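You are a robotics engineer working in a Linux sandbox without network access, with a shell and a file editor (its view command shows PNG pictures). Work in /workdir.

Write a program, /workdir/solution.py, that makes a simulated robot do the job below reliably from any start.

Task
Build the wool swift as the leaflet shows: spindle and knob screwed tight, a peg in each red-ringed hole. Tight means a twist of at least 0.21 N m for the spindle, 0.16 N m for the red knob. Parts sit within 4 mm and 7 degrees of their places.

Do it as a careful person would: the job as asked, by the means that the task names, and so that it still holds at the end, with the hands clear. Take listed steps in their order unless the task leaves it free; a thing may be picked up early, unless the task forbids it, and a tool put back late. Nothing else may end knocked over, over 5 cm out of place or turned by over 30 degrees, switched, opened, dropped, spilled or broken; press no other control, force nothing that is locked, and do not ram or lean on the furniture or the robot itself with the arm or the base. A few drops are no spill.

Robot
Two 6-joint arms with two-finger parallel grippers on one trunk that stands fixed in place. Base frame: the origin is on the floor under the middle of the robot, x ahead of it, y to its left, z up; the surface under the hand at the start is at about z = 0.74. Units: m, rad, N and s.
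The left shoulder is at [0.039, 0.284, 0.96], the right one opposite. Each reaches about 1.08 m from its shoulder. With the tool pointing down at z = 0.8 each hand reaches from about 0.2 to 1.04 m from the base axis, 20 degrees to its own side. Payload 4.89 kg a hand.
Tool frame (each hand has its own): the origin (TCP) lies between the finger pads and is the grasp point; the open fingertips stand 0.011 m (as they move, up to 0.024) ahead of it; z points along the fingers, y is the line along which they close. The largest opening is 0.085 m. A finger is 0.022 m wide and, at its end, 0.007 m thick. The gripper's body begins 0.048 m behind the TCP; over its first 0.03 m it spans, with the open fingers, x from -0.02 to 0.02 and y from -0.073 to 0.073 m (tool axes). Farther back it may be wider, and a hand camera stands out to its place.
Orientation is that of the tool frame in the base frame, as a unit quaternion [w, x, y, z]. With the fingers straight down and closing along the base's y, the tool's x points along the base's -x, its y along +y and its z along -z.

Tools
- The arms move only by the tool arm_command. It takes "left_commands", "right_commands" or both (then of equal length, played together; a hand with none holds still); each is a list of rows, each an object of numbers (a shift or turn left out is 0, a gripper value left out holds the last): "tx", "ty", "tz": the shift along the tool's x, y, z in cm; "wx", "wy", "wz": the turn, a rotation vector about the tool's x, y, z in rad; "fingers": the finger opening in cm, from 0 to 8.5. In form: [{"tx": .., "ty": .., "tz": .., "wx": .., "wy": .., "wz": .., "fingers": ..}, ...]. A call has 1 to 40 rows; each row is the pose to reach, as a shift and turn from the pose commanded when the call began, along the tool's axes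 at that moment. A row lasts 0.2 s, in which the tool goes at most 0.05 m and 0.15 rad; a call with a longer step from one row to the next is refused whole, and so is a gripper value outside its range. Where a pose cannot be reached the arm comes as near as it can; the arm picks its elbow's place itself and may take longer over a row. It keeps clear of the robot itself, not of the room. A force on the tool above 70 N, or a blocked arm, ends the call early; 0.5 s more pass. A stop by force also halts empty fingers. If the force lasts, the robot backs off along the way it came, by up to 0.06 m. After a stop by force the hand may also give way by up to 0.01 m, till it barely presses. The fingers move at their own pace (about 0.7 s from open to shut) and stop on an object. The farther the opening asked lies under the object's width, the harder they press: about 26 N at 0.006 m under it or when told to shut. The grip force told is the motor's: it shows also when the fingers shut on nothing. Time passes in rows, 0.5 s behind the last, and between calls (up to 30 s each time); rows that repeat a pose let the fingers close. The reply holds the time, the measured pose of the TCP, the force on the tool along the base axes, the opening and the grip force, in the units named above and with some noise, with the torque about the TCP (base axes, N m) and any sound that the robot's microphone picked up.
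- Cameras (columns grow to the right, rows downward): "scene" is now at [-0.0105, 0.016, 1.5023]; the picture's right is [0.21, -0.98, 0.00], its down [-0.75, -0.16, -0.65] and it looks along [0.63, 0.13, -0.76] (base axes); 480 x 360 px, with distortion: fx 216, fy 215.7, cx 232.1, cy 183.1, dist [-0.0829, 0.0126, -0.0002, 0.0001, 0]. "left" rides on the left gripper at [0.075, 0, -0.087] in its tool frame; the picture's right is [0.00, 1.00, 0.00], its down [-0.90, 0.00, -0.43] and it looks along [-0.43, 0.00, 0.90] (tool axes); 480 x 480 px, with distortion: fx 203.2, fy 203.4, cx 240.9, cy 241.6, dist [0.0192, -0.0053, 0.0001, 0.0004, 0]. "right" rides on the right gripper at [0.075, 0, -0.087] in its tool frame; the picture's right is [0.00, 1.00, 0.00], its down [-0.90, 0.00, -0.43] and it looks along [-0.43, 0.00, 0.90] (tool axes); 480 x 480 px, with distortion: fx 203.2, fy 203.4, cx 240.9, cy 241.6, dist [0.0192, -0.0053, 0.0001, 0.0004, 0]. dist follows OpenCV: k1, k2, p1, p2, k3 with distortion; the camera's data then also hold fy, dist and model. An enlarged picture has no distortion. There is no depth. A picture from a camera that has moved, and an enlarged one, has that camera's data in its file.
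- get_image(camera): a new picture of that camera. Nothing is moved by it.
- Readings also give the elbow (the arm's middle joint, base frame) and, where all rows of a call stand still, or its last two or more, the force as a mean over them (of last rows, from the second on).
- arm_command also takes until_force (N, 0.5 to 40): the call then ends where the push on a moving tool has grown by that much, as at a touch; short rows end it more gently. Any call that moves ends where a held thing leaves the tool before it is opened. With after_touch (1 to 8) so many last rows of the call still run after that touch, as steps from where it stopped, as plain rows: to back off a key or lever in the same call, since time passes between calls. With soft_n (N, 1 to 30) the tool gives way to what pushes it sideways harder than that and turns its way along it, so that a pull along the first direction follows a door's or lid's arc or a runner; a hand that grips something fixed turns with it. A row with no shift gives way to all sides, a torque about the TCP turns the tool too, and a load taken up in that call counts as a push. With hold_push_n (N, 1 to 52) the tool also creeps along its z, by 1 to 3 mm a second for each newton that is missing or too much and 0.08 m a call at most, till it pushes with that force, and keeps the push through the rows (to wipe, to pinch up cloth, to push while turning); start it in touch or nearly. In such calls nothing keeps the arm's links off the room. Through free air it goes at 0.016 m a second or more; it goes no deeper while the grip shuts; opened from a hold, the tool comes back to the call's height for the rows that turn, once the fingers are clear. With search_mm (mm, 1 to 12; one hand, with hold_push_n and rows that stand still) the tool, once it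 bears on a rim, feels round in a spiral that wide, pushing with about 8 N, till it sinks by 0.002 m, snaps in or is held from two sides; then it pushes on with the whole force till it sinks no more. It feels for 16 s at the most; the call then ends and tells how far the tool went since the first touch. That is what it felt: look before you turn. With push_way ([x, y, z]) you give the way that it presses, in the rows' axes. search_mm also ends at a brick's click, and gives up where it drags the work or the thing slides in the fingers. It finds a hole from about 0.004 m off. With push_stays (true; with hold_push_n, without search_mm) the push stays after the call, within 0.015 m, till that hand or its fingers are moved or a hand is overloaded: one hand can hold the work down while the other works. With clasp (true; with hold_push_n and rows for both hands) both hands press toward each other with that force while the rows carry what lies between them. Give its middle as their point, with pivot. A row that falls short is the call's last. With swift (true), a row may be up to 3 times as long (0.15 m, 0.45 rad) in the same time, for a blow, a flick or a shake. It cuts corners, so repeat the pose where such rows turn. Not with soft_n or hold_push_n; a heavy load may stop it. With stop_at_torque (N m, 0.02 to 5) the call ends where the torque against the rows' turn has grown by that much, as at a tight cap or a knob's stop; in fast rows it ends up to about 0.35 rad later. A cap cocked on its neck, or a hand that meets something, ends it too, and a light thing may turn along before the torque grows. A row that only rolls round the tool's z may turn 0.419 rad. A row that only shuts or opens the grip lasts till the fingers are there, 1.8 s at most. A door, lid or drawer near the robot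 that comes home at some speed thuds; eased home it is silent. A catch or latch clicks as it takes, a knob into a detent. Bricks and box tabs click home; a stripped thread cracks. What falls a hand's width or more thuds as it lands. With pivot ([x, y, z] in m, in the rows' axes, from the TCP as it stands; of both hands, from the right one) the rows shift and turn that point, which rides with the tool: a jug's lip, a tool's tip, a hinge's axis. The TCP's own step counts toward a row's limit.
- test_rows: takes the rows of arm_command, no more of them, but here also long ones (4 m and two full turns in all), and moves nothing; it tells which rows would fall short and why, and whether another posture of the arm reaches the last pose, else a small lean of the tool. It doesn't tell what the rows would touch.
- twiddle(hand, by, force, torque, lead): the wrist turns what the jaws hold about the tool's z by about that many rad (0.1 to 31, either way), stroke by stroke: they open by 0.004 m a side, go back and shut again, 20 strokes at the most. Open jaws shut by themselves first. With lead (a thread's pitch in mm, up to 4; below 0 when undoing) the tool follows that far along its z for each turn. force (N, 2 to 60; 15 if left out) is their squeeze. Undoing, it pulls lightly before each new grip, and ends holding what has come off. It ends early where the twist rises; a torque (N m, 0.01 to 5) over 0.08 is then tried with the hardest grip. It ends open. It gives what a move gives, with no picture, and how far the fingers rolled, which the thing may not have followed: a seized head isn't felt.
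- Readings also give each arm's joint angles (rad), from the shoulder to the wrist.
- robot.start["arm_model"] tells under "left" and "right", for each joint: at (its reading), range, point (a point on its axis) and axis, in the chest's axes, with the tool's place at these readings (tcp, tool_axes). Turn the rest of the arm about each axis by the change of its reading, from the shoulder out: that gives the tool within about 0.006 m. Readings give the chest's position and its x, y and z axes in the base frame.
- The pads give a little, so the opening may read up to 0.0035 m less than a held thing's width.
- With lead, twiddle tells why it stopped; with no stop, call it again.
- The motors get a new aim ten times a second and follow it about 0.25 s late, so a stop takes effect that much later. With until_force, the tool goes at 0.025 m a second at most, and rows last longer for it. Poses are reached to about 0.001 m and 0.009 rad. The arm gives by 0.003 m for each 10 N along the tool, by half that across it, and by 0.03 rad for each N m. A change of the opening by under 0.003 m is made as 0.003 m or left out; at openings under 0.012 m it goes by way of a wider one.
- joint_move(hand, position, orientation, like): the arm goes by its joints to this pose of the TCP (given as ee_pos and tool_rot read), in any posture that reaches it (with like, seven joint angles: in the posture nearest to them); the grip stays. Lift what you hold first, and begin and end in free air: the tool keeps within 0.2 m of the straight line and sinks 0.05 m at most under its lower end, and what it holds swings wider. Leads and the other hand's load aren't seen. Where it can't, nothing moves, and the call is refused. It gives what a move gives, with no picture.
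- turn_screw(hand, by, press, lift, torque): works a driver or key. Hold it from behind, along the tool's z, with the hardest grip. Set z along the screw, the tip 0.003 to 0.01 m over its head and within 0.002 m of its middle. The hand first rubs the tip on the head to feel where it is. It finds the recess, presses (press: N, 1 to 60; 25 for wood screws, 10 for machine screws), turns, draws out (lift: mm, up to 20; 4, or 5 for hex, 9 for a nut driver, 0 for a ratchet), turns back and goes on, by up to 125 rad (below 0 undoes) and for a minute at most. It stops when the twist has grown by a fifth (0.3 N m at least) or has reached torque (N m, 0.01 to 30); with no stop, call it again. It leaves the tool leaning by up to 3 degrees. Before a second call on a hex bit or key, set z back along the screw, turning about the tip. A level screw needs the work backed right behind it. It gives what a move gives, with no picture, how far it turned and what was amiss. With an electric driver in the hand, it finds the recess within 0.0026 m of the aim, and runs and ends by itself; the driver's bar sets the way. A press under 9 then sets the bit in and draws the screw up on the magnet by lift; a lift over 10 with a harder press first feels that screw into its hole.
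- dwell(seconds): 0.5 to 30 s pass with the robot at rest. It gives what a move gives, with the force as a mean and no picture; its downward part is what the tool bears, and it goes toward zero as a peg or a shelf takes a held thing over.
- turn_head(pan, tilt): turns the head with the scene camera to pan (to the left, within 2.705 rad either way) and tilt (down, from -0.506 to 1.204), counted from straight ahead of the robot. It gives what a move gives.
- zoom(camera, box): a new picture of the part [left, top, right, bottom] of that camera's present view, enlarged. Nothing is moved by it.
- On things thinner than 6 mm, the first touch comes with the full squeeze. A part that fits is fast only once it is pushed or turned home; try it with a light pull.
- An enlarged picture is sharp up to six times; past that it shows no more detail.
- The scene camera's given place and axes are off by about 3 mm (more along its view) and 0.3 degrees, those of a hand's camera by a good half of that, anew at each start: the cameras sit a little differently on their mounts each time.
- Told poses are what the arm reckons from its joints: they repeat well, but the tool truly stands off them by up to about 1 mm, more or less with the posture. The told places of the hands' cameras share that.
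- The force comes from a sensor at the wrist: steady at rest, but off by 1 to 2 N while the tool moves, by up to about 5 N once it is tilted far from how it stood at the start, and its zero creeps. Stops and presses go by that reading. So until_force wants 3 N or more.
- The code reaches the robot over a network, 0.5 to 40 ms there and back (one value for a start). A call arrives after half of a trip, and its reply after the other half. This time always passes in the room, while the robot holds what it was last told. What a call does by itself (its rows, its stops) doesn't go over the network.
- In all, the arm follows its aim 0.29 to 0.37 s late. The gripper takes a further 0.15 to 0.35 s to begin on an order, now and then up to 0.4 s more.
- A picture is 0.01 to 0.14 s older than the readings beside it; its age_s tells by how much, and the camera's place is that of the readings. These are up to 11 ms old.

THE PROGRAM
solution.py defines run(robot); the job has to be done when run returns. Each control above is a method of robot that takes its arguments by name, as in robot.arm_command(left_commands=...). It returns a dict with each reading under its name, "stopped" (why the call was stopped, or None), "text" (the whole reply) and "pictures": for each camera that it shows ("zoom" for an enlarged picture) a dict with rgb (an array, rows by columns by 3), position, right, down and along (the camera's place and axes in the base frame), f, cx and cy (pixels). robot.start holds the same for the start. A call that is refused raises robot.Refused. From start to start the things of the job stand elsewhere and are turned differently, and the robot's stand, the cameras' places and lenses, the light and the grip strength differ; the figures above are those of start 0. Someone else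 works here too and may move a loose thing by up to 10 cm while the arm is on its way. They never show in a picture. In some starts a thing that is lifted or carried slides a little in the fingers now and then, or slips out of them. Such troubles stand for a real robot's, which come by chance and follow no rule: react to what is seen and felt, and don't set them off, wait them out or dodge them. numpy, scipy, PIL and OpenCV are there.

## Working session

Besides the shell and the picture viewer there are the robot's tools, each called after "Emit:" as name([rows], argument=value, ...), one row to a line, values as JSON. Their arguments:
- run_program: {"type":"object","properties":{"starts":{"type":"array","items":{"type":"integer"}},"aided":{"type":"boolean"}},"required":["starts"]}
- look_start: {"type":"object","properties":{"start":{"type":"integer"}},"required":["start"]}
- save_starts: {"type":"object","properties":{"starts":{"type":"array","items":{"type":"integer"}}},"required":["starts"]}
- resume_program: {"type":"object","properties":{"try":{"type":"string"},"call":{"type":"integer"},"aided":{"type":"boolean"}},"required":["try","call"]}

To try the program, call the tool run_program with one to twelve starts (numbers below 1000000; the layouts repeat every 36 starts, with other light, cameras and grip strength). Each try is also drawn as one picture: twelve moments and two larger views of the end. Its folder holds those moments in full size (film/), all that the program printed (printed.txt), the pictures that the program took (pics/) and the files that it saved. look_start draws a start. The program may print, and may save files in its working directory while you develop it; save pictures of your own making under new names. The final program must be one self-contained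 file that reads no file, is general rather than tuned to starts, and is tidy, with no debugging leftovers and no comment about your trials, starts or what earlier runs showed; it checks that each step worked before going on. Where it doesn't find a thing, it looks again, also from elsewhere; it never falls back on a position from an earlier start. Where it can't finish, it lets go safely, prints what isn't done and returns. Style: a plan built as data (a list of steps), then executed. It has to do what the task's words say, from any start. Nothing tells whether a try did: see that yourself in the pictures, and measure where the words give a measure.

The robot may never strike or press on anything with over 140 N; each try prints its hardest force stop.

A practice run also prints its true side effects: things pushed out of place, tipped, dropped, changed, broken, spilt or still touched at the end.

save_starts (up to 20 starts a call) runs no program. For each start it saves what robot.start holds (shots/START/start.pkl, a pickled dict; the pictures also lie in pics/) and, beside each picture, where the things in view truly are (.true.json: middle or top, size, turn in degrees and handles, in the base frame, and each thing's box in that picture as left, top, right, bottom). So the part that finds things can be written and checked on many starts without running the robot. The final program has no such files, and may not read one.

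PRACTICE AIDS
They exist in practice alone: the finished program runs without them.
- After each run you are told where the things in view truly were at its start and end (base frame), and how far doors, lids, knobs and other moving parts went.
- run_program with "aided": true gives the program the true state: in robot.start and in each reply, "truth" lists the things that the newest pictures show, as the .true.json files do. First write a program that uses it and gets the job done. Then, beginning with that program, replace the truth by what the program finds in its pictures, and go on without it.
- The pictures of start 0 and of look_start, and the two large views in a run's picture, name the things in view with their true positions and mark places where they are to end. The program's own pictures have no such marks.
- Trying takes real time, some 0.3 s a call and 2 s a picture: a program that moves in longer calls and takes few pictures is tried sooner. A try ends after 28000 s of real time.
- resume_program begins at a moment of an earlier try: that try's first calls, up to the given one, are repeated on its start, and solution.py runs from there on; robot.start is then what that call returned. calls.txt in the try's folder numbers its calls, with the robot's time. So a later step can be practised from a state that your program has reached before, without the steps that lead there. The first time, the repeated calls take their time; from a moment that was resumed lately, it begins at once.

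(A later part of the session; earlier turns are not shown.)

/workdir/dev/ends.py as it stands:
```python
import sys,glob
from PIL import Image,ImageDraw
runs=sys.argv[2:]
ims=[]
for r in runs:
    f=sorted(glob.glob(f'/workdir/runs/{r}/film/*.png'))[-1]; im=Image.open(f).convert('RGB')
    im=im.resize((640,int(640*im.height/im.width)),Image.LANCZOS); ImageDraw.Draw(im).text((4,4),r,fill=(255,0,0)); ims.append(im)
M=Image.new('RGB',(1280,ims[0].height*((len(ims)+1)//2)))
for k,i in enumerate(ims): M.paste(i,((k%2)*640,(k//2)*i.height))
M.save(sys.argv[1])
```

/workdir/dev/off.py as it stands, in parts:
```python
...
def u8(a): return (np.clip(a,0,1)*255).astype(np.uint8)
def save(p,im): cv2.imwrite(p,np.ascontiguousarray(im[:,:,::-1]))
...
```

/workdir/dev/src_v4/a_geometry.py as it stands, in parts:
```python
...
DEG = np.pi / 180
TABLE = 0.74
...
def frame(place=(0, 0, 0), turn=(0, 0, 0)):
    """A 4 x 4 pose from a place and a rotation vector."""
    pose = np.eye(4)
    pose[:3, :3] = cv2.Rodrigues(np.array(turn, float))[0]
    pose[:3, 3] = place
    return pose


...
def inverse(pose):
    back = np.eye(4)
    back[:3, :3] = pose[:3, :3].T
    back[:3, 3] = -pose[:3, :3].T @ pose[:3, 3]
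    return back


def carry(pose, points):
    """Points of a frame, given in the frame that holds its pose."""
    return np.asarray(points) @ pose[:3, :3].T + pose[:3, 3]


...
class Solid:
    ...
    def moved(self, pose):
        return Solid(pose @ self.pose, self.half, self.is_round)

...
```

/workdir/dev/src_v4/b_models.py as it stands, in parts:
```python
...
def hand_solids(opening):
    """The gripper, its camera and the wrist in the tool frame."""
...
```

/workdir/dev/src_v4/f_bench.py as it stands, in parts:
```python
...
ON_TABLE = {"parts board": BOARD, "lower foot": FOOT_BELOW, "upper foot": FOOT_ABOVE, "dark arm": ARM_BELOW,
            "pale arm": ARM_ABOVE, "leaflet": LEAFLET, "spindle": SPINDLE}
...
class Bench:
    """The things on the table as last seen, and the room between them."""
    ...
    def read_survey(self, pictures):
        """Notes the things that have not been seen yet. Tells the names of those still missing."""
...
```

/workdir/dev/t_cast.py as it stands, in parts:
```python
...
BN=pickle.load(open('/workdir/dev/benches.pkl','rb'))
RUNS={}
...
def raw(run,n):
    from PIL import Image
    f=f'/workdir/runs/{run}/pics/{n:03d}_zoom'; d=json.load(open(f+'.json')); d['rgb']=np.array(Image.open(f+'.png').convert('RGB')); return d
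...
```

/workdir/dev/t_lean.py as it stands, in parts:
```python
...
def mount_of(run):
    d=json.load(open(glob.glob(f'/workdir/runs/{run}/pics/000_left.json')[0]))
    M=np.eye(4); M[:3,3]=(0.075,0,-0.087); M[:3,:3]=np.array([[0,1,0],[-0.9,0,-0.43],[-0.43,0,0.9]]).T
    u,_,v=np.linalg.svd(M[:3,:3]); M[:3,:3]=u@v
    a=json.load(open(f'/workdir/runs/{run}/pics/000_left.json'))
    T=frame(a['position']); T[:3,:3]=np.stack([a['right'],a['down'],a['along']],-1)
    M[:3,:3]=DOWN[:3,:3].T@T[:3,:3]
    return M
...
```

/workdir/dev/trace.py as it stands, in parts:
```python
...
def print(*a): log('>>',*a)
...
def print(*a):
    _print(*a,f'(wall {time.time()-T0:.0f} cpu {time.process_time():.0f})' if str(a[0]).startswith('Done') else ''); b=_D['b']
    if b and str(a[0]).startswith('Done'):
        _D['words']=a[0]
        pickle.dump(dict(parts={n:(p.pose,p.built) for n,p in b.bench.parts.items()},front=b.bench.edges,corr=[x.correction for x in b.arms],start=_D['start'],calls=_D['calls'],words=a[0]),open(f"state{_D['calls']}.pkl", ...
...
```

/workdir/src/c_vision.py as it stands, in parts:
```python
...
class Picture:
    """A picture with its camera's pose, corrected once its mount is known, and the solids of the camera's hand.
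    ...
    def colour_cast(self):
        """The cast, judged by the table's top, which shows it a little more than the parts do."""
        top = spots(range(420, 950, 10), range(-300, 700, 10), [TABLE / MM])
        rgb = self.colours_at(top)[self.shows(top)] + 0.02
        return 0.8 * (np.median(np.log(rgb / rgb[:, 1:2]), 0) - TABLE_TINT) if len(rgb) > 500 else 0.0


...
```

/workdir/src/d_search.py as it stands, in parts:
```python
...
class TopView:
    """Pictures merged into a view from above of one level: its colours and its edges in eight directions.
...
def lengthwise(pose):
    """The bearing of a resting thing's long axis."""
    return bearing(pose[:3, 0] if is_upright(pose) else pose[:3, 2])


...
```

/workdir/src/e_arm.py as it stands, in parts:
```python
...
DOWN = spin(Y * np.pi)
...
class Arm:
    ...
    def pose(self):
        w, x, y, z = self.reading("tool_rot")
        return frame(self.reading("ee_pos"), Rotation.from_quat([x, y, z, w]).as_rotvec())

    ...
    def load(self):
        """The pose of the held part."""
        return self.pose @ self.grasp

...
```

Emit:
run_program(starts=[129,124])

```text
start 129: the program ran to its end; ended at 1127 s after 386 calls; force stops 0; side effects: none; picture: runs/063_start129/film.png
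truly, at the start (base frame, m): lower foot middle [0.826, 0.21, 0.753], turned 161.0 degrees; upper foot middle [0.782, 0.0, 0.753], turned 8.0 degrees; wooden spacer middle [0.751, -0.192, 0.775], turned -109.0 degrees; bearing ring middle [0.742, -0.124, 0.768], turned -109.0 degrees; dark arm middle [0.868, 0.469, 0.749], turned 147.0 degrees; pale arm middle [0.691, 0.645, 0.749], turned 175.0 degrees; brass collar middle [0.675, -0.167, 0.768], turned -109.0 degrees; peg middle [0.941, -0.191, 0.798], turned -109.0 degrees; peg middle [0.922, -0.248, 0.798], turned -109.0 degrees; peg middle [0.889, -0.174, 0.798], turned -109.0 degrees; peg middle [0.87, -0.23, 0.798], turned -109.0 degrees; spindle middle [0.612, 0.19, 0.752], turned 61.0 degrees; red knob middle [0.811, -0.216, 0.776], turned -109.0 degrees; parts board middle [0.804, -0.176, 0.752], turned -109.0 degrees
truly, at the end (base frame, m): lower foot middle [0.557, 0.068, 0.753], turned -151.0 degrees; upper foot middle [0.557, 0.068, 0.753], turned -61.0 degrees; wooden spacer middle [0.557, 0.068, 0.791], turned -135.0 degrees; bearing ring middle [0.557, 0.069, 0.806], turned -107.0 degrees; dark arm middle [0.557, 0.068, 0.82], turned 75.0 degrees; pale arm middle [0.557, 0.068, 0.82], turned 166.0 degrees; brass collar middle [0.558, 0.068, 0.833], turned -74.0 degrees; peg middle [0.412, 0.105, 0.863], turned -75.0 degrees; peg middle [0.703, 0.031, 0.863], turned -104.0 degrees; peg middle [0.596, 0.213, 0.863], turned -90.0 degrees; peg middle [0.519, -0.077, 0.863], turned -90.0 degrees; spindle middle [0.557, 0.068, 0.798], turned 91.0 degrees; red knob middle [0.557, 0.068, 0.852], turned -137.0 degrees
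Done: find the parts.
Done: lay the lower foot, notch up.
Done: check the cameras.
Done: lay the upper foot across it.
Done: stand the spindle in the feet.
Done: screw the spindle tight.
Done: slide on the wooden spacer.
Done: slide on the bearing ring.
Done: slide on the dark arm, notch up.
Done: lay the pale arm across it.
Done: slide on the brass collar.
Done: set the red knob on the spindle.
Done: keep the arms off the feet's ends.
Done: screw the knob tight.
Done: set the arms between the feet.
Done: put in peg 1.
Done: put in peg 2.
Done: put in peg 3.
Done: put in peg 4.
Done: check the arms' angle.
Done: move the hands clear.

start 124: the program ran to its end; ended at 1140 s after 354 calls; force stops 0; side effects: none; picture: runs/063_start124/film.png
truly, at the start (base frame, m): lower foot middle [0.85, 0.0, 0.753], turned -85.0 degrees; upper foot middle [0.516, 0.034, 0.753], turned 6.0 degrees; wooden spacer middle [0.714, -0.315, 0.775], turned -79.0 degrees; bearing ring middle [0.673, -0.26, 0.768], turned -79.0 degrees; dark arm middle [0.687, 0.354, 0.749], turned 11.0 degrees; pale arm middle [0.727, 0.52, 0.749], turned -2.0 degrees; brass collar middle [0.636, -0.33, 0.768], turned -79.0 degrees; peg middle [0.88, -0.221, 0.798], turned -79.0 degrees; peg middle [0.891, -0.28, 0.798], turned -79.0 degrees; peg middle [0.826, -0.231, 0.798], turned -79.0 degrees; peg middle [0.837, -0.29, 0.798], turned -79.0 degrees; spindle middle [0.927, -0.099, 0.753], turned -127.0 degrees; red knob middle [0.779, -0.306, 0.776], turned -79.0 degrees; parts board middle [0.753, -0.276, 0.752], turned -79.0 degrees
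truly, at the end (base frame, m): lower foot middle [0.542, 0.128, 0.753], turned 179.0 degrees; upper foot middle [0.543, 0.128, 0.753], turned -91.0 degrees; wooden spacer middle [0.543, 0.129, 0.791], turned -90.0 degrees; bearing ring middle [0.543, 0.129, 0.806], turned -75.0 degrees; dark arm middle [0.543, 0.128, 0.82], turned 45.0 degrees; pale arm middle [0.543, 0.129, 0.82], turned -45.0 degrees; brass collar middle [0.542, 0.129, 0.833], turned -46.0 degrees; peg middle [0.648, 0.022, 0.863], turned -75.0 degrees; peg middle [0.437, 0.235, 0.863], turned -46.0 degrees; peg middle [0.436, 0.023, 0.863], turned -61.0 degrees; peg middle [0.649, 0.234, 0.863], turned -45.0 degrees; spindle middle [0.542, 0.128, 0.798], turned 130.0 degrees; red knob middle [0.542, 0.128, 0.852], turned -87.0 degrees; lavender basket middle [0.67, -0.845, 0.775], turned -90.0 degrees
Done: find the parts.
Done: lay the lower foot, notch up.
Done: check the cameras.
Done: lay the upper foot across it.
Done: stand the spindle in the feet.
Done: screw the spindle tight.
Done: slide on the wooden spacer.
Done: slide on the bearing ring.
Done: slide on the dark arm, notch up.
Trouble: the left arm was stopped on its way: stopped in row 6 (left hand): the held thing left the tool; the commanded pose is now the measured one.
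Looking for the pale arm.
Done: lay the pale arm across it.
Done: slide on the brass collar.
Done: set the red knob on the spindle.
Done: keep the arms off the feet's ends.
Done: screw the knob tight.
Done: set the arms between the feet.
Done: put in peg 1.
Done: put in peg 2.
Done: put in peg 3.
Done: put in peg 4.
Done: check the arms' angle.
Done: move the hands clear.
```

```bash
cd /workdir && python3 dev/ends.py /tmp/m.png 063_start129 063_start124
```

```text
(no output)
```

View /tmp/m.png

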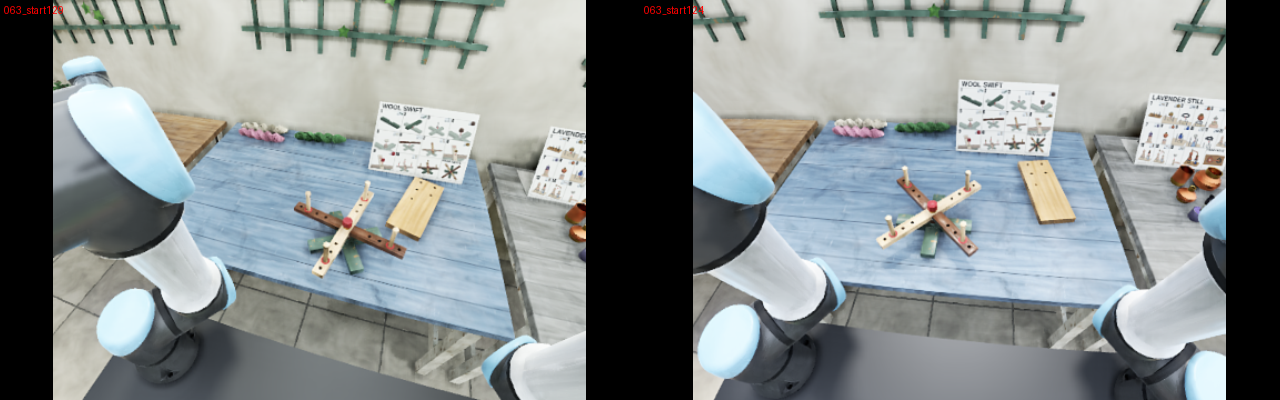

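Emit:
run_program(starts=[216,217,218,219,220,221,222,223,224,225,226,227])

```text
start 216: the program ran to its end; ended at 1110 s after 386 calls; force stops 0; side effects: none; picture: runs/064_start216/film.png
truly, at the start (base frame, m): lower foot middle [0.838, 0.058, 0.753], turned 81.0 degrees; upper foot middle [0.62, -0.085, 0.753], turned -171.0 degrees; wooden spacer middle [0.778, -0.272, 0.775], turned -95.0 degrees; bearing ring middle [0.753, -0.207, 0.768], turned -95.0 degrees; dark arm middle [0.799, 0.361, 0.749], turned 44.0 degrees; pale arm middle [0.839, 0.561, 0.749], turned 0.0 degrees; brass collar middle [0.698, -0.265, 0.768], turned -95.0 degrees; peg middle [0.963, -0.226, 0.798], turned -95.0 degrees; peg middle [0.957, -0.286, 0.798], turned -95.0 degrees; peg middle [0.908, -0.221, 0.798], turned -95.0 degrees; peg middle [0.903, -0.281, 0.798], turned -95.0 degrees; spindle middle [0.756, 0.08, 0.753], turned 82.0 degrees; red knob middle [0.842, -0.28, 0.776], turned -95.0 degrees; parts board middle [0.826, -0.244, 0.752], turned -95.0 degrees
truly, at the end (base frame, m): lower foot middle [0.538, 0.072, 0.753], turned -1.0 degrees; upper foot middle [0.538, 0.072, 0.753], turned -90.0 degrees; wooden spacer middle [0.538, 0.072, 0.791], turned -89.0 degrees; bearing ring middle [0.538, 0.072, 0.806], turned -86.0 degrees; dark arm middle [0.538, 0.071, 0.82], turned 44.0 degrees; pale arm middle [0.538, 0.071, 0.82], turned -46.0 degrees; brass collar middle [0.538, 0.071, 0.833], turned -54.0 degrees; peg middle [0.643, -0.036, 0.863], turned -91.0 degrees; peg middle [0.434, 0.178, 0.864], turned -45.0 degrees; peg middle [0.431, -0.033, 0.863], turned -76.0 degrees; peg middle [0.646, 0.176, 0.863], turned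 -61.0 degrees; spindle middle [0.538, 0.072, 0.798], turned 150.0 degrees; red knob middle [0.538, 0.072, 0.852], turned -115.0 degrees
Done: find the parts.
Done: lay the lower foot, notch up.
Done: check the cameras.
Done: lay the upper foot across it.
Done: stand the spindle in the feet.
Done: screw the spindle tight.
Done: slide on the wooden spacer.
Done: slide on the bearing ring.
Done: slide on the dark arm, notch up.
Done: lay the pale arm across it.
Done: slide on the brass collar.
Done: set the red knob on the spindle.
Done: keep the arms off the feet's ends.
Done: screw the knob tight.
Done: set the arms between the feet.
Done: put in peg 1.
Done: put in peg 2.
Done: put in peg 3.
Done: put in peg 4.
Done: check the arms' angle.
Done: move the hands clear.

start 217: the program ran to its end; ended at 1168 s after 360 calls; force stops 0; side effects: none; picture: runs/064_start217/film.png
truly, at the start (base frame, m): lower foot middle [0.813, 0.265, 0.753], turned -166.0 degrees; upper foot middle [0.719, 0.091, 0.753], turned -34.0 degrees; wooden spacer middle [0.669, -0.144, 0.775], turned -90.0 degrees; bearing ring middle [0.638, -0.082, 0.768], turned -90.0 degrees; dark arm middle [0.878, 0.43, 0.749], turned 9.0 degrees; pale arm middle [0.822, 0.638, 0.749], turned 5.0 degrees; brass collar middle [0.589, -0.145, 0.768], turned -90.0 degrees; peg middle [0.848, -0.081, 0.798], turned -90.0 degrees; peg middle [0.849, -0.141, 0.798], turned -90.0 degrees; peg middle [0.793, -0.081, 0.798], turned -90.0 degrees; peg middle [0.794, -0.141, 0.798], turned -90.0 degrees; spindle middle [0.842, -0.254, 0.753], turned -178.0 degrees; red knob middle [0.734, -0.146, 0.776], turned -90.0 degrees; parts board middle [0.713, -0.112, 0.752], turned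 -90.0 degrees
truly, at the end (base frame, m): lower foot middle [0.513, 0.134, 0.753], turned 120.0 degrees; upper foot middle [0.513, 0.134, 0.753], turned 30.0 degrees; dark arm middle [0.513, 0.134, 0.82], turned -15.0 degrees; pale arm middle [0.513, 0.134, 0.82], turned 75.0 degrees; brass collar middle [0.512, 0.134, 0.833], turned -46.0 degrees; peg middle [0.473, -0.011, 0.863], turned -75.0 degrees; peg middle [0.553, 0.278, 0.863], turned -61.0 degrees; peg middle [0.368, 0.172, 0.863], turned -59.0 degrees; peg middle [0.658, 0.095, 0.863], turned -60.0 degrees; red knob middle [0.513, 0.134, 0.852], turned -66.0 degrees; sieve plate middle [0.66, -0.83, 0.752], turned -90.0 degrees; lavender basket middle [0.72, -0.745, 0.775], turned -90.0 degrees
Done: find the parts.
Done: lay the lower foot, notch up.
Done: check the cameras.
Done: lay the upper foot across it.
Done: stand the spindle in the feet.
Done: screw the spindle tight.
Done: slide on the wooden spacer.
Done: slide on the bearing ring.
Done: slide on the dark arm, notch up.
Done: lay the pale arm across it.
Done: slide on the brass collar.
Done: set the red knob on the spindle.
Done: keep the arms off the feet's ends.
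Done: screw the knob tight.
Done: set the arms between the feet.
Done: put in peg 1.
Done: put in peg 2.
Done: put in peg 3.
Done: put in peg 4.
Done: check the arms' angle.
Done: move the hands clear.

start 218: the program ran to its end; ended at 1232 s after 437 calls; force stops 0; side effects: none; picture: runs/064_start218/film.png
truly, at the start (base frame, m): lower foot middle [0.874, 0.146, 0.753], turned -99.0 degrees; upper foot middle [0.749, 0.161, 0.753], turned 106.0 degrees; wooden spacer middle [0.699, -0.274, 0.775], turned -96.0 degrees; bearing ring middle [0.676, -0.209, 0.768], turned -96.0 degrees; dark arm middle [0.692, 0.367, 0.749], turned 171.0 degrees; pale arm middle [0.821, 0.487, 0.749], turned -5.0 degrees; brass collar middle [0.62, -0.265, 0.768], turned -96.0 degrees; peg middle [0.885, -0.231, 0.798], turned -96.0 degrees; peg middle [0.879, -0.29, 0.798], turned -96.0 degrees; peg middle [0.83, -0.225, 0.798], turned -96.0 degrees; peg middle [0.824, -0.285, 0.798], turned -96.0 degrees; spindle middle [0.846, -0.09, 0.753], turned -24.0 degrees; red knob middle [0.764, -0.283, 0.776], turned -96.0 degrees; parts board middle [0.747, -0.247, 0.752], turned -96.0 degrees
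truly, at the end (base frame, m): lower foot middle [0.586, -0.021, 0.753], turned 89.0 degrees; upper foot middle [0.586, -0.021, 0.753], turned 179.0 degrees; wooden spacer middle [0.586, -0.021, 0.791], turned -101.0 degrees; bearing ring middle [0.586, -0.021, 0.806], turned -98.0 degrees; dark arm middle [0.586, -0.021, 0.82], turned 134.0 degrees; pale arm middle [0.586, -0.021, 0.82], turned 45.0 degrees; brass collar middle [0.586, -0.021, 0.833], turned -69.0 degrees; peg middle [0.479, -0.127, 0.863], turned -90.0 degrees; peg middle [0.692, 0.084, 0.864], turned -60.0 degrees; peg middle [0.481, 0.086, 0.863], turned -76.0 degrees; peg middle [0.691, -0.129, 0.863], turned -82.0 degrees; spindle middle [0.586, -0.021, 0.798], turned 143.0 degrees; red knob middle [0.586, -0.021, 0.852], turned -103.0 degrees
Done: find the parts.
Done: lay the lower foot, notch up.
Trouble: too few good pictures to check the camera's mount.
Done: check the cameras.
Done: lay the upper foot across it.
Done: stand the spindle in the feet.
Done: screw the spindle tight.
Done: slide on the wooden spacer.
Done: slide on the bearing ring.
Done: slide on the dark arm, notch up.
Done: lay the pale arm across it.
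Done: slide on the brass collar.
Done: set the red knob on the spindle.
Done: keep the arms off the feet's ends.
Done: screw the knob tight.
Done: set the arms between the feet.
Done: put in peg 1.
Done: put in peg 2.
Done: put in peg 3.
Done: put in peg 4.
Done: check the arms' angle.
Done: move the hands clear.

start 219: the program ran to its end; ended at 1113 s after 348 calls; force stops 0; side effects: none; picture: runs/064_start219/film.png
truly, at the start (base frame, m): lower foot middle [0.867, 0.168, 0.753], turned -114.0 degrees; upper foot middle [0.64, 0.024, 0.753], turned 79.0 degrees; wooden spacer middle [0.7, -0.226, 0.775], turned -88.0 degrees; bearing ring middle [0.668, -0.165, 0.768], turned -88.0 degrees; dark arm middle [0.833, 0.44, 0.749], turned -177.0 degrees; pale arm middle [0.621, 0.642, 0.749], turned -46.0 degrees; brass collar middle [0.62, -0.228, 0.768], turned -88.0 degrees; peg middle [0.878, -0.159, 0.798], turned -88.0 degrees; peg middle [0.88, -0.219, 0.798], turned -88.0 degrees; peg middle [0.823, -0.161, 0.798], turned -88.0 degrees; peg middle [0.825, -0.221, 0.798], turned -88.0 degrees; spindle middle [0.897, -0.031, 0.753], turned 103.0 degrees; red knob middle [0.765, -0.227, 0.776], turned -88.0 degrees; parts board middle [0.744, -0.193, 0.752], turned -88.0 degrees
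truly, at the end (base frame, m): lower foot middle [0.52, 0.112, 0.753], turned 89.0 degrees; upper foot middle [0.52, 0.112, 0.753], turned -1.0 degrees; wooden spacer middle [0.52, 0.112, 0.791], turned -75.0 degrees; bearing ring middle [0.52, 0.112, 0.806], turned -68.0 degrees; dark arm middle [0.519, 0.112, 0.82], turned 135.0 degrees; pale arm middle [0.52, 0.112, 0.82], turned 44.0 degrees; brass collar middle [0.52, 0.112, 0.833], turned -46.0 degrees; peg middle [0.412, 0.007, 0.863], turned -60.0 degrees; peg middle [0.626, 0.217, 0.864], turned -61.0 degrees; peg middle [0.414, 0.219, 0.863], turned -60.0 degrees; peg middle [0.625, 0.005, 0.863], turned -60.0 degrees; spindle middle [0.52, 0.112, 0.798], turned 133.0 degrees; red knob middle [0.52, 0.112, 0.852], turned -75.0 degrees; lavender basket middle [0.67, -0.795, 0.775], turned -90.0 degrees; sieve plate middle [0.61, -0.88, 0.752], turned -90.0 degrees
Done: find the parts.
Done: lay the lower foot, notch up.
Done: check the cameras.
Done: lay the upper foot across it.
Done: stand the spindle in the feet.
Done: screw the spindle tight.
Done: slide on the wooden spacer.
Done: slide on the bearing ring.
Done: slide on the dark arm, notch up.
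Done: lay the pale arm across it.
Done: slide on the brass collar.
Done: set the red knob on the spindle.
Done: keep the arms off the feet's ends.
Done: screw the knob tight.
Done: set the arms between the feet.
Done: put in peg 1.
Done: put in peg 2.
Done: put in peg 3.
Done: put in peg 4.
Done: check the arms' angle.
Done: move the hands clear.

start 220: the program ran to its end; ended at 139 s after 36 calls; force stops 0; side effects: none; picture: runs/064_start220/film.png
truly, at the start (base frame, m): lower foot middle [0.877, 0.241, 0.753], turned 4.0 degrees; upper foot middle [0.79, 0.097, 0.753], turned -180.0 degrees; wooden spacer middle [0.605, -0.204, 0.775], turned -96.0 degrees; bearing ring middle [0.581, -0.139, 0.768], turned -96.0 degrees; dark arm middle [0.804, 0.368, 0.749], turned -12.0 degrees; pale arm middle [0.755, 0.572, 0.749], turned -17.0 degrees; brass collar middle [0.525, -0.196, 0.768], turned -96.0 degrees; peg middle [0.79, -0.161, 0.798], turned -96.0 degrees; peg middle [0.784, -0.22, 0.798], turned -96.0 degrees; peg middle [0.736, -0.155, 0.798], turned -96.0 degrees; peg middle [0.73, -0.215, 0.798], turned -96.0 degrees; spindle middle [0.552, 0.122, 0.753], turned 122.0 degrees; red knob middle [0.669, -0.214, 0.776], turned -96.0 degrees; parts board middle [0.653, -0.177, 0.752], turned -96.0 degrees
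truly, at the end (base frame, m): lower foot middle [0.877, 0.241, 0.753], turned 4.0 degrees; upper foot middle [0.79, 0.097, 0.753], turned -180.0 degrees; wooden spacer middle [0.605, -0.204, 0.775], turned -96.0 degrees; bearing ring middle [0.581, -0.139, 0.768], turned -96.0 degrees; dark arm middle [0.804, 0.368, 0.749], turned -12.0 degrees; pale arm middle [0.755, 0.572, 0.749], turned -17.0 degrees; brass collar middle [0.525, -0.196, 0.768], turned -96.0 degrees; peg middle [0.79, -0.161, 0.798], turned -96.0 degrees; peg middle [0.784, -0.22, 0.798], turned -96.0 degrees; peg middle [0.736, -0.155, 0.798], turned -96.0 degrees; peg middle [0.73, -0.215, 0.798], turned -96.0 degrees; spindle middle [0.552, 0.122, 0.753], turned 122.0 degrees; red knob middle [0.669, -0.214, 0.776], turned -96.0 degrees; lavender basket middle [0.67, -0.795, 0.775], turned -90.0 degrees; sieve plate middle [0.61, -0.88, 0.752], turned -90.0 degrees
Done: find the parts.
Trouble: there is no room on the table to build the swift.
Trouble: there is no room on the table to build the swift.
Trouble: there is no room on the table to build the swift.
Trouble: there is no room on the table to build the swift.
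Trouble: there is no room on the table to build the swift.
Trouble: there is no room on the table to build the swift.
Trouble: there is no room on the table to build the swift.
Trouble: there is no room on the table to build the swift.
Trouble: there is no room on the table to build the swift.
Trouble: there is no room on the table to build the swift.
Not done: lay the lower foot, notch up; check the cameras; lay the upper foot across it; stand the spindle in the feet; screw the spindle tight; slide on the wooden spacer; slide on the bearing ring; slide on the dark arm, notch up; lay the pale arm across it; slide on the brass collar; set the red knob on the spindle; keep the arms off the feet's ends; screw the knob tight; set the arms between the feet; put in peg 1; put in peg 2; put in peg 3; put in peg 4; check the arms' angle; move the hands clear.

start 221: the program ran to its end; ended at 1088 s after 343 calls; force stops 0; side effects: none; picture: runs/064_start221/film.png
truly, at the start (base frame, m): lower foot middle [0.776, 0.185, 0.753], turned 79.0 degrees; upper foot middle [0.71, -0.039, 0.753], turned 157.0 degrees; wooden spacer middle [0.778, -0.26, 0.775], turned -92.0 degrees; bearing ring middle [0.75, -0.197, 0.768], turned -92.0 degrees; dark arm middle [0.821, 0.414, 0.749], turned 6.0 degrees; pale arm middle [0.807, 0.643, 0.749], turned -156.0 degrees; brass collar middle [0.698, -0.257, 0.768], turned -92.0 degrees; peg middle [0.96, -0.204, 0.798], turned -92.0 degrees; peg middle [0.958, -0.264, 0.798], turned -92.0 degrees; peg middle [0.905, -0.202, 0.798], turned -92.0 degrees; peg middle [0.903, -0.262, 0.798], turned -92.0 degrees; spindle middle [0.564, -0.202, 0.752], turned -130.0 degrees; red knob middle [0.843,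 -0.265, 0.776], turned -92.0 degrees; parts board middle [0.824, -0.23, 0.752], turned -92.0 degrees
truly, at the end (base frame, m): lower foot middle [0.531, 0.11, 0.753], turned -1.0 degrees; upper foot middle [0.532, 0.11, 0.753], turned 90.0 degrees; wooden spacer middle [0.532, 0.11, 0.791], turned -107.0 degrees; bearing ring middle [0.531, 0.11, 0.806], turned -84.0 degrees; dark arm middle [0.532, 0.11, 0.82], turned 45.0 degrees; pale arm middle [0.532, 0.11, 0.82], turned 135.0 degrees; brass collar middle [0.532, 0.11, 0.833], turned -59.0 degrees; peg middle [0.638, 0.003, 0.863], turned -74.0 degrees; peg middle [0.426, 0.216, 0.864], turned -59.0 degrees; peg middle [0.425, 0.004, 0.863], turned -75.0 degrees; peg middle [0.638, 0.215, 0.863], turned -60.0 degrees; spindle middle [0.531, 0.11, 0.798], turned -156.0 degrees; red knob middle [0.531, 0.11, 0.852], turned -107.0 degrees
Done: find the parts.
Done: lay the lower foot, notch up.
Done: check the cameras.
Done: lay the upper foot across it.
Done: stand the spindle in the feet.
Done: screw the spindle tight.
Done: slide on the wooden spacer.
Trouble: the bearing ring is not seen where it was expected.
Looking for the bearing ring.
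Done: slide on the bearing ring.
Done: slide on the dark arm, notch up.
Done: lay the pale arm across it.
Done: slide on the brass collar.
Done: set the red knob on the spindle.
Done: keep the arms off the feet's ends.
Done: screw the knob tight.
Done: set the arms between the feet.
Done: put in peg 1.
Done: put in peg 2.
Done: put in peg 3.
Done: put in peg 4.
Done: check the arms' angle.
Done: move the hands clear.

start 222: the program ran to its end; ended at 1099 s after 358 calls; force stops 0; side effects: none; picture: runs/064_start222/film.png
truly, at the start (base frame, m): lower foot middle [0.868, 0.255, 0.753], turned 106.0 degrees; upper foot middle [0.657, 0.075, 0.753], turned 119.0 degrees; wooden spacer middle [0.715, -0.187, 0.775], turned -95.0 degrees; bearing ring middle [0.69, -0.123, 0.768], turned -95.0 degrees; dark arm middle [0.84, 0.489, 0.749], turned -2.0 degrees; pale arm middle [0.829, 0.622, 0.749], turned 5.0 degrees; brass collar middle [0.635, -0.181, 0.768], turned -95.0 degrees; peg middle [0.899, -0.14, 0.798], turned -95.0 degrees; peg middle [0.894, -0.2, 0.798], turned -95.0 degrees; peg middle [0.844, -0.135, 0.798], turned -95.0 degrees; peg middle [0.84, -0.195, 0.798], turned -95.0 degrees; spindle middle [0.89, 0.026, 0.753], turned 53.0 degrees; red knob middle [0.779, -0.195, 0.776], turned -95.0 degrees; parts board middle [0.762, -0.159, 0.752], turned -95.0 degrees
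truly, at the end (base frame, m): lower foot middle [0.532, 0.091, 0.753], turned 120.0 degrees; upper foot middle [0.531, 0.092, 0.753], turned -150.0 degrees; wooden spacer middle [0.532, 0.091, 0.791], turned -85.0 degrees; bearing ring middle [0.532, 0.091, 0.806], turned -81.0 degrees; dark arm middle [0.532, 0.091, 0.82], turned -15.0 degrees; pale arm middle [0.532, 0.091, 0.82], turned 75.0 degrees; brass collar middle [0.532, 0.091, 0.833], turned -55.0 degrees; peg middle [0.571, 0.236, 0.863], turned -60.0 degrees; peg middle [0.493, -0.053, 0.863], turned -90.0 degrees; peg middle [0.677, 0.052, 0.863], turned -91.0 degrees; peg middle [0.387, 0.13, 0.863], turned -45.0 degrees; red knob middle [0.532, 0.091, 0.852], turned -87.0 degrees; sieve plate middle [0.66, -0.83, 0.752], turned -90.0 degrees; lavender basket middle [0.72, -0.745, 0.775], turned -90.0 degrees
Done: find the parts.
Done: lay the lower foot, notch up.
Done: check the cameras.
Done: lay the upper foot across it.
Done: stand the spindle in the feet.
Done: screw the spindle tight.
Done: slide on the wooden spacer.
Done: slide on the bearing ring.
Done: slide on the dark arm, notch up.
Done: lay the pale arm across it.
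Done: slide on the brass collar.
Done: set the red knob on the spindle.
Done: keep the arms off the feet's ends.
Done: screw the knob tight.
Done: set the arms between the feet.
Done: put in peg 1.
Done: put in peg 2.
Done: put in peg 3.
Done: put in peg 4.
Done: check the arms' angle.
Done: move the hands clear.

start 223: the program ran to its end; ended at 1152 s after 375 calls; force stops 0; side effects: none; picture: runs/064_start223/film.png
truly, at the start (base frame, m): lower foot middle [0.814, 0.372, 0.753], turned 3.0 degrees; upper foot middle [0.643, 0.097, 0.753], turned -72.0 degrees; wooden spacer middle [0.734, -0.195, 0.775], turned -99.0 degrees; bearing ring middle [0.713, -0.129, 0.768], turned -99.0 degrees; dark arm middle [0.758, 0.466, 0.749], turned -2.0 degrees; pale arm middle [0.892, 0.582, 0.749], turned 0.0 degrees; brass collar middle [0.654, -0.182, 0.768], turned -99.0 degrees; peg middle [0.921, -0.161, 0.798], turned -99.0 degrees; peg middle [0.912, -0.22, 0.798], turned -99.0 degrees; peg middle [0.867, -0.153, 0.798], turned -99.0 degrees; peg middle [0.857, -0.212, 0.798], turned -99.0 degrees; spindle middle [0.884, 0.163, 0.753], turned 37.0 degrees; red knob middle [0.797, -0.208, 0.776], turned -99.0 degrees; parts board middle [0.783, -0.17, 0.752], turned -99.0 degrees
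truly, at the end (base frame, m): lower foot middle [0.566, 0.119, 0.753], turned -75.0 degrees; upper foot middle [0.566, 0.119, 0.753], turned -165.0 degrees; wooden spacer middle [0.567, 0.119, 0.791], turned -91.0 degrees; bearing ring middle [0.566, 0.118, 0.806], turned -83.0 degrees; dark arm middle [0.567, 0.119, 0.82], turned -30.0 degrees; pale arm middle [0.567, 0.119, 0.82], turned 59.0 degrees; brass collar middle [0.566, 0.119, 0.833], turned -59.0 degrees; peg middle [0.491, -0.01, 0.864], turned -57.0 degrees; peg middle [0.643, 0.248, 0.863], turned -76.0 degrees; peg middle [0.437, 0.194, 0.863], turned -71.0 degrees; peg middle [0.696, 0.044, 0.863], turned -76.0 degrees; spindle middle [0.566, 0.119, 0.798], turned -128.0 degrees; red knob middle [0.566, 0.119, 0.852], turned -90.0 degrees
Done: find the parts.
Done: lay the lower foot, notch up.
Done: check the cameras.
Done: lay the upper foot across it.
Trouble: the left arm was stopped on its way: stopped in row 4 (left hand): the held thing left the tool; the commanded pose is now the measured one.
Looking for the spindle.
Done: stand the spindle in the feet.
Done: screw the spindle tight.
Done: slide on the wooden spacer.
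Done: slide on the bearing ring.
Done: slide on the dark arm, notch up.
Done: lay the pale arm across it.
Done: slide on the brass collar.
Done: set the red knob on the spindle.
Done: keep the arms off the feet's ends.
Done: screw the knob tight.
Done: set the arms between the feet.
Done: put in peg 1.
Done: put in peg 2.
Done: put in peg 3.
Done: put in peg 4.
Done: check the arms' angle.
Done: move the hands clear.

start 224: the program ran to its end; ended at 1215 s after 403 calls; force stops 0; side effects: none; picture: runs/064_start224/film.png
truly, at the start (base frame, m): lower foot middle [0.836, 0.094, 0.753], turned 12.0 degrees; upper foot middle [0.589, 0.195, 0.753], turned 98.0 degrees; wooden spacer middle [0.624, -0.157, 0.775], turned -93.0 degrees; bearing ring middle [0.597, -0.094, 0.768], turned -93.0 degrees; dark arm middle [0.805, 0.625, 0.749], turned 66.0 degrees; pale arm middle [0.617, 0.384, 0.749], turned -179.0 degrees; brass collar middle [0.544, -0.153, 0.768], turned -93.0 degrees; peg middle [0.807, -0.105, 0.798], turned -93.0 degrees; peg middle [0.804, -0.165, 0.798], turned -93.0 degrees; peg middle [0.752, -0.102, 0.798], turned -93.0 degrees; peg middle [0.749, -0.162, 0.798], turned -93.0 degrees; spindle middle [0.599, -0.204, 0.752], turned -144.0 degrees; red knob middle [0.689, -0.163, 0.776], turned -93.0 degrees; parts board middle [0.67, -0.127, 0.752], turned -93.0 degrees; leaflet middle [0.975, -0.192, 0.873], turned -84.0 degrees
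truly, at the end (base frame, m): lower foot middle [0.44, 0.136, 0.753], turned -62.0 degrees; upper foot middle [0.44, 0.136, 0.753], turned -151.0 degrees; bearing ring middle [0.441, 0.136, 0.806], turned -109.0 degrees; dark arm middle [0.44, 0.136, 0.82], turned -17.0 degrees; pale arm middle [0.44, 0.136, 0.82], turned -107.0 degrees; brass collar middle [0.44, 0.136, 0.833], turned -43.0 degrees; peg middle [0.395, -0.008, 0.862], turned -71.0 degrees; peg middle [0.485, 0.278, 0.864], turned -62.0 degrees; peg middle [0.297, 0.18, 0.863], turned -46.0 degrees; peg middle [0.584, 0.092, 0.863], turned -62.0 degrees; red knob middle [0.44, 0.136, 0.852], turned -125.0 degrees; lavender basket middle [0.62, -0.795, 0.775], turned -90.0 degrees; sieve plate middle [0.56, -0.88, 0.752], turned -90.0 degrees; onion dome middle [0.715, -0.795, 0.775], turned -90.0 degrees
Done: find the parts.
Done: lay the lower foot, notch up.
Done: check the cameras.
Done: lay the upper foot across it.
Done: stand the spindle in the feet.
Done: screw the spindle tight.
Trouble: the spacer is not seen where it was expected.
Looking for the spacer.
Done: slide on the wooden spacer.
Done: slide on the bearing ring.
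Done: slide on the dark arm, notch up.
Done: lay the pale arm across it.
Done: slide on the brass collar.
Done: set the red knob on the spindle.
Done: keep the arms off the feet's ends.
Done: screw the knob tight.
Done: set the arms between the feet.
Done: put in peg 1.
Done: put in peg 2.
Done: put in peg 3.
Done: put in peg 4.
Done: check the arms' angle.
Done: move the hands clear.

start 225: the program ran to its end; ended at 1090 s after 337 calls; force stops 0; side effects: none; picture: runs/064_start225/film.png
truly, at the start (base frame, m): lower foot middle [0.727, 0.202, 0.753], turned 155.0 degrees; upper foot middle [0.715, 0.079, 0.753], turned 0.0 degrees; wooden spacer middle [0.66, -0.208, 0.775], turned -111.0 degrees; bearing ring middle [0.654, -0.14, 0.768], turned -111.0 degrees; dark arm middle [0.744, 0.386, 0.749], turned -2.0 degrees; pale arm middle [0.768, 0.554, 0.749], turned 146.0 degrees; brass collar middle [0.585, -0.179, 0.768], turned -111.0 degrees; peg middle [0.85, -0.216, 0.798], turned -111.0 degrees; peg middle [0.828, -0.271, 0.798], turned -111.0 degrees; peg middle [0.799, -0.196, 0.798], turned -111.0 degrees; peg middle [0.777, -0.252, 0.798], turned -111.0 degrees; spindle middle [0.713, -0.397, 0.753], turned -171.0 degrees; red knob middle [0.719, -0.235, 0.776], turned -111.0 degrees; parts board middle [0.713, -0.195, 0.752], turned -111.0 degrees
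truly, at the end (base frame, m): lower foot middle [0.503, 0.13, 0.753], turned 89.0 degrees; upper foot middle [0.503, 0.13, 0.753], turned -1.0 degrees; bearing ring middle [0.503, 0.13, 0.806], turned -98.0 degrees; dark arm middle [0.503, 0.13, 0.82], turned -46.0 degrees; pale arm middle [0.502, 0.13, 0.82], turned -136.0 degrees; brass collar middle [0.503, 0.13, 0.833], turned -76.0 degrees; peg middle [0.61, 0.234, 0.864], turned -92.0 degrees; peg middle [0.394, 0.026, 0.863], turned -92.0 degrees; peg middle [0.607, 0.022, 0.863], turned -105.0 degrees; peg middle [0.399, 0.238, 0.863], turned -61.0 degrees; red knob middle [0.503, 0.13, 0.852], turned -101.0 degrees; lavender basket middle [0.62, -0.895, 0.775], turned -90.0 degrees
Done: find the parts.
Done: lay the lower foot, notch up.
Done: check the cameras.
Done: lay the upper foot across it.
Done: stand the spindle in the feet.
Done: screw the spindle tight.
Done: slide on the wooden spacer.
Done: slide on the bearing ring.
Done: slide on the dark arm, notch up.
Done: lay the pale arm across it.
Done: slide on the brass collar.
Done: set the red knob on the spindle.
Done: keep the arms off the feet's ends.
Done: screw the knob tight.
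Done: set the arms between the feet.
Done: put in peg 1.
Done: put in peg 2.
Done: put in peg 3.
Done: put in peg 4.
Done: check the arms' angle.
Done: move the hands clear.

start 226: the program ran to its end; ended at 1160 s after 395 calls; force stops 0; side effects: none; picture: runs/064_start226/film.png
truly, at the start (base frame, m): lower foot middle [0.819, 0.309, 0.753], turned 12.0 degrees; upper foot middle [0.894, 0.098, 0.753], turned -96.0 degrees; wooden spacer middle [0.659, -0.198, 0.775], turned -83.0 degrees; bearing ring middle [0.622, -0.14, 0.768], turned -83.0 degrees; dark arm middle [0.782, 0.468, 0.749], turned 9.0 degrees; pale arm middle [0.785, 0.605, 0.749], turned 6.0 degrees; brass collar middle [0.58, -0.207, 0.768], turned -83.0 degrees; peg middle [0.831, -0.115, 0.798], turned -83.0 degrees; peg middle [0.838, -0.175, 0.798], turned -83.0 degrees; peg middle [0.776, -0.122, 0.798], turned -83.0 degrees; peg middle [0.783, -0.181, 0.798], turned -83.0 degrees; spindle middle [0.935, -0.263, 0.753], turned 89.0 degrees; red knob middle [0.724, -0.193, 0.776], turned -83.0 degrees; parts board middle [0.7, -0.161, 0.752], turned -83.0 degrees
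truly, at the end (base frame, m): lower foot middle [0.543, 0.108, 0.753], turned -1.0 degrees; upper foot middle [0.543, 0.108, 0.753], turned -90.0 degrees; dark arm middle [0.543, 0.108, 0.82], turned 45.0 degrees; pale arm middle [0.543, 0.108, 0.82], turned -45.0 degrees; brass collar middle [0.543, 0.108, 0.833], turned -51.0 degrees; peg middle [0.649, 0.002, 0.863], turned -76.0 degrees; peg middle [0.437, 0.215, 0.863], turned -45.0 degrees; peg middle [0.437, 0.003, 0.863], turned -60.0 degrees; peg middle [0.65, 0.214, 0.863], turned -45.0 degrees; spindle middle [0.543, 0.108, 0.798], turned 71.0 degrees; red knob middle [0.543, 0.108, 0.852], turned -102.0 degrees; sieve plate middle [0.66, -0.83, 0.752], turned -90.0 degrees; lavender basket middle [0.72, -0.745, 0.775], turned -90.0 degrees
Done: find the parts.
Done: lay the lower foot, notch up.
Done: check the cameras.
Done: lay the upper foot across it.
Done: stand the spindle in the feet.
Done: screw the spindle tight.
Done: slide on the wooden spacer.
Done: slide on the bearing ring.
Done: slide on the dark arm, notch up.
Trouble: the left arm was stopped on its way: stopped in row 7 (left hand): the held thing left the tool; the commanded pose is now the measured one.
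Looking for the pale arm.
Done: lay the pale arm across it.
Done: slide on the brass collar.
Done: set the red knob on the spindle.
Done: keep the arms off the feet's ends.
Done: screw the knob tight.
Done: set the arms between the feet.
Done: put in peg 1.
Done: put in peg 2.
Done: put in peg 3.
Done: put in peg 4.
Done: check the arms' angle.
Done: move the hands clear.

start 227: the program ran to its end; ended at 1185 s after 378 calls; force stops 0; side effects: none; picture: runs/064_start227/film.png
truly, at the start (base frame, m): lower foot middle [0.632, 0.093, 0.753], turned 119.0 degrees; upper foot middle [0.791, -0.132, 0.753], turned 2.0 degrees; wooden spacer middle [0.634, -0.293, 0.775], turned -90.0 degrees; bearing ring middle [0.603, -0.231, 0.768], turned -90.0 degrees; dark arm middle [0.817, 0.286, 0.749], turned -10.0 degrees; pale arm middle [0.75, 0.479, 0.749], turned -30.0 degrees; brass collar middle [0.554, -0.294, 0.768], turned -90.0 degrees; peg middle [0.813, -0.23, 0.798], turned -90.0 degrees; peg middle [0.814, -0.29, 0.798], turned -90.0 degrees; peg middle [0.758, -0.23, 0.798], turned -90.0 degrees; peg middle [0.759, -0.29, 0.798], turned -90.0 degrees; spindle middle [0.788, 0.034, 0.753], turned -148.0 degrees; red knob middle [0.699, -0.296, 0.776], turned -90.0 degrees; parts board middle [0.678, -0.261, 0.752], turned -90.0 degrees
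truly, at the end (base frame, m): lower foot middle [0.545, 0.033, 0.753], turned 179.0 degrees; upper foot middle [0.545, 0.033, 0.753], turned 90.0 degrees; wooden spacer middle [0.545, 0.033, 0.791], turned -99.0 degrees; bearing ring middle [0.544, 0.033, 0.806], turned -85.0 degrees; dark arm middle [0.544, 0.032, 0.82], turned 44.0 degrees; pale arm middle [0.545, 0.032, 0.82], turned -46.0 degrees; brass collar middle [0.545, 0.032, 0.833], turned -62.0 degrees; peg middle [0.441, 0.14, 0.864], turned -61.0 degrees; peg middle [0.649, -0.076, 0.863], turned -76.0 degrees; peg middle [0.652, 0.137, 0.863], turned -76.0 degrees; peg middle [0.436, -0.072, 0.863], turned -61.0 degrees; spindle middle [0.545, 0.033, 0.798], turned 145.0 degrees; red knob middle [0.545, 0.033, 0.852], turned -100.0 degrees; lavender basket middle [0.67, -0.845, 0.775], turned -90.0 degrees
Done: find the parts.
Done: lay the lower foot, notch up.
Done: check the cameras.
Done: lay the upper foot across it.
Done: stand the spindle in the feet.
Done: screw the spindle tight.
Done: slide on the wooden spacer.
Done: slide on the bearing ring.
Done: slide on the dark arm, notch up.
Trouble: the left arm was stopped on its way: stopped in row 7 (left hand): the held thing left the tool; the commanded pose is now the measured one.
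Looking for the pale arm.
Trouble: the left arm was stopped on its way: stopped in row 6 (left hand): the held thing left the tool; the commanded pose is now the measured one.
Looking for the pale arm.
Done: lay the pale arm across it.
Done: slide on the brass collar.
Done: set the red knob on the spindle.
Done: keep the arms off the feet's ends.
Done: screw the knob tight.
Done: set the arms between the feet.
Done: put in peg 1.
Done: put in peg 2.
Done: put in peg 3.
Done: put in peg 4.
Done: check the arms' angle.
Done: move the hands clear.
```

```bash
cd /workdir && cat dev/t_site2.py | head -40; cat dev/fake.py | head -40; python3 - <<'EOF'
import pickle
B=pickle.load(open('/workdir/dev/benches.pkl','rb')); print(type(B),len(B),[type(x) for x in B[4]],B[4][1:] if len(str(B[4][1:]))<400 else '')
EOF
```

```text
exec(open('/workdir/dev/t_mc.py').read().split("if __name__")[0])
import os
BN={}; [BN.update(pickle.load(open(f'/tmp/benches{k}.pkl','rb'))) for k in (0,1)]
pickle.dump(BN,open('/workdir/dev/benches.pkl','wb'))
_,arms,_=world('045_start22',222)
sys.modules['old']=type(sys)('old'); old=sys.modules['old'].__dict__; exec(open('/workdir/dev/solution_v3a.py').read(),old)
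k,K=int(sys.argv[1]),int(sys.argv[2])
for s,(poses,edges,r) in sorted(BN.items())[k::K]:
    row=[]
    for g in (old,G):
        b=g['Bench'](); b.edges=edges
        for n,p in poses.items(): b[n].pose=p
        t=time.process_time(); site=b.choose_site(*arms)
        holes=np.array([carry(site,toward(a)*0.15) for a in (45,135,225,315)])
        ring=carry(site,level_directions(5)*0.2+Z*0.02); tall=b.solids(*(b[n] for n in ON_TABLE if n!='leaflet'))
        row.append(f"({site[0,3]:.2f} {site[1,3]:+.2f} {lengthwise(site)/DEG:3.0f}) axis{(site[0,3]-edges[0])*1000:4.0f} hole{b.inland(holes)*1000:4.0f} ring{clearance(ring,tall,0.1)*1000:4.0f} {time.process_time()-t:2.0f}s")
    T=[t for t in truth(s) if t['name']=='spindle']
    print(f'{s:2}',*row,f"{np.linalg.norm(carry(poses['spindle'],Z*0.025)-T[0]['centre'])*1000:.0f}" if T else '',sep=' | ',flush=True)
from off import *
class FakeLink:
    def __init__(s,n): s.state=pickle.load(open(f'/workdir/shots/{n}/start.pkl','rb'))
def arms_of(n):
    l=FakeLink(n); return [Arm(l,x) for x in('left','right')]
NAMES={'parts board':'parts board','lower foot':'lower foot','upper foot':'upper foot','dark arm':'dark arm','pale arm':'pale arm','spindle':'spindle','spacer':'wooden spacer','bearing ring':'bearing ring','collar':'brass collar','knob':'red knob'}
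def desc(m):
    t=m.tool; 
    return f"{m.arm.side[0]} w{m.width*1000:.0f}/{m.opening*1000:.0f} lean{angle_between(t[:3,2],-Z)/DEG:.0f}"+('' if m.is_last else f' VIA {np.round(m.goal[:2,3],2)}')
<class 'dict'> 36 [<class 'dict'>, <class 'tuple'>, <class 'str'>] ((np.float64(0.306), np.float64(-0.468), np.float64(0.84)), '031_start4')
```

```bash
cd /workdir && cat > dev/sv.py <<'EOF'
exec(open('/workdir/dev/t_cast.py').read().split("if __name__")[0])
exec(open('/workdir/dev/t_lean.py').read().split('\n',1)[1].split("def pic")[0])
def cast(run,name):
    f=f'/workdir/runs/{run}/pics/000_{name}'; d=json.load(open(f+'.json')); d['rgb']=np.array(Image.open(f+'.png').convert('RGB'))
    P=Picture(d,None,[]); tool=frame(P.told[:3,3]-carry(DOWN,(0.075,0,-0.087)))@DOWN; P.hand=[x.moved(tool) for x in hand_solids(0.085)]
    return P.colour_cast()
def survey_pics(run):
    M=mount_of(run); M[:3,3]=(0.075,0,-0.087); P=[]
    for name,ns in (('left',(4,5,7,8)),('right',(12,13,16,17))):
        c=cast(run,name)
        for n in ns:
            p=Picture(raw(run,n),None,[],c); tool=p.told@inverse(M); p.hand=[x.moved(tool) for x in hand_solids(0.085)]; P.append(p)
    return P
EOF
cat > /tmp/t.py <<'EOF'
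exec(open('/workdir/dev/sv.py').read())
P=survey_pics(RUNS[220]); B=Bench(); print(B.read_survey(P),B.edges); T=BN[4][0]
for n in ON_TABLE: print(n,B[n].pose[:3,3],round(lengthwise(B[n].pose)/DEG),T[n][:3,3],round(lengthwise(T[n])/DEG))
V=TopView(P,TABLE); save('/tmp/m.png',cv2.resize(u8(V.rgb)[::-1,::-1],None,fx=2,fy=2))
EOF
python3 /tmp/t.py
```

```text
[] (np.float64(0.309), np.float64(-0.468), np.float64(0.84))
parts board [ 0.6537 -0.1777  0.752 ] -96 [ 0.6515 -0.1792  0.752 ] -96
lower foot [0.8751 0.2435 0.753 ] 4 [0.8751 0.2375 0.753 ] 4
upper foot [0.7891 0.0946 0.753 ] 0 [0.7877 0.0943 0.753 ] 0
dark arm [0.8054 0.368  0.749 ] 168 [0.8025 0.3645 0.749 ] 167
pale arm [0.7555 0.5718 0.749 ] 164 [0.7542 0.5687 0.749 ] 163
leaflet [ 0.9727 -0.2614  0.74  ] 0 [ 0.9715 -0.1166  0.74  ] 0
spindle [0.5433 0.0921 0.7568] 106 [0.5651 0.0978 0.7568] 124
```

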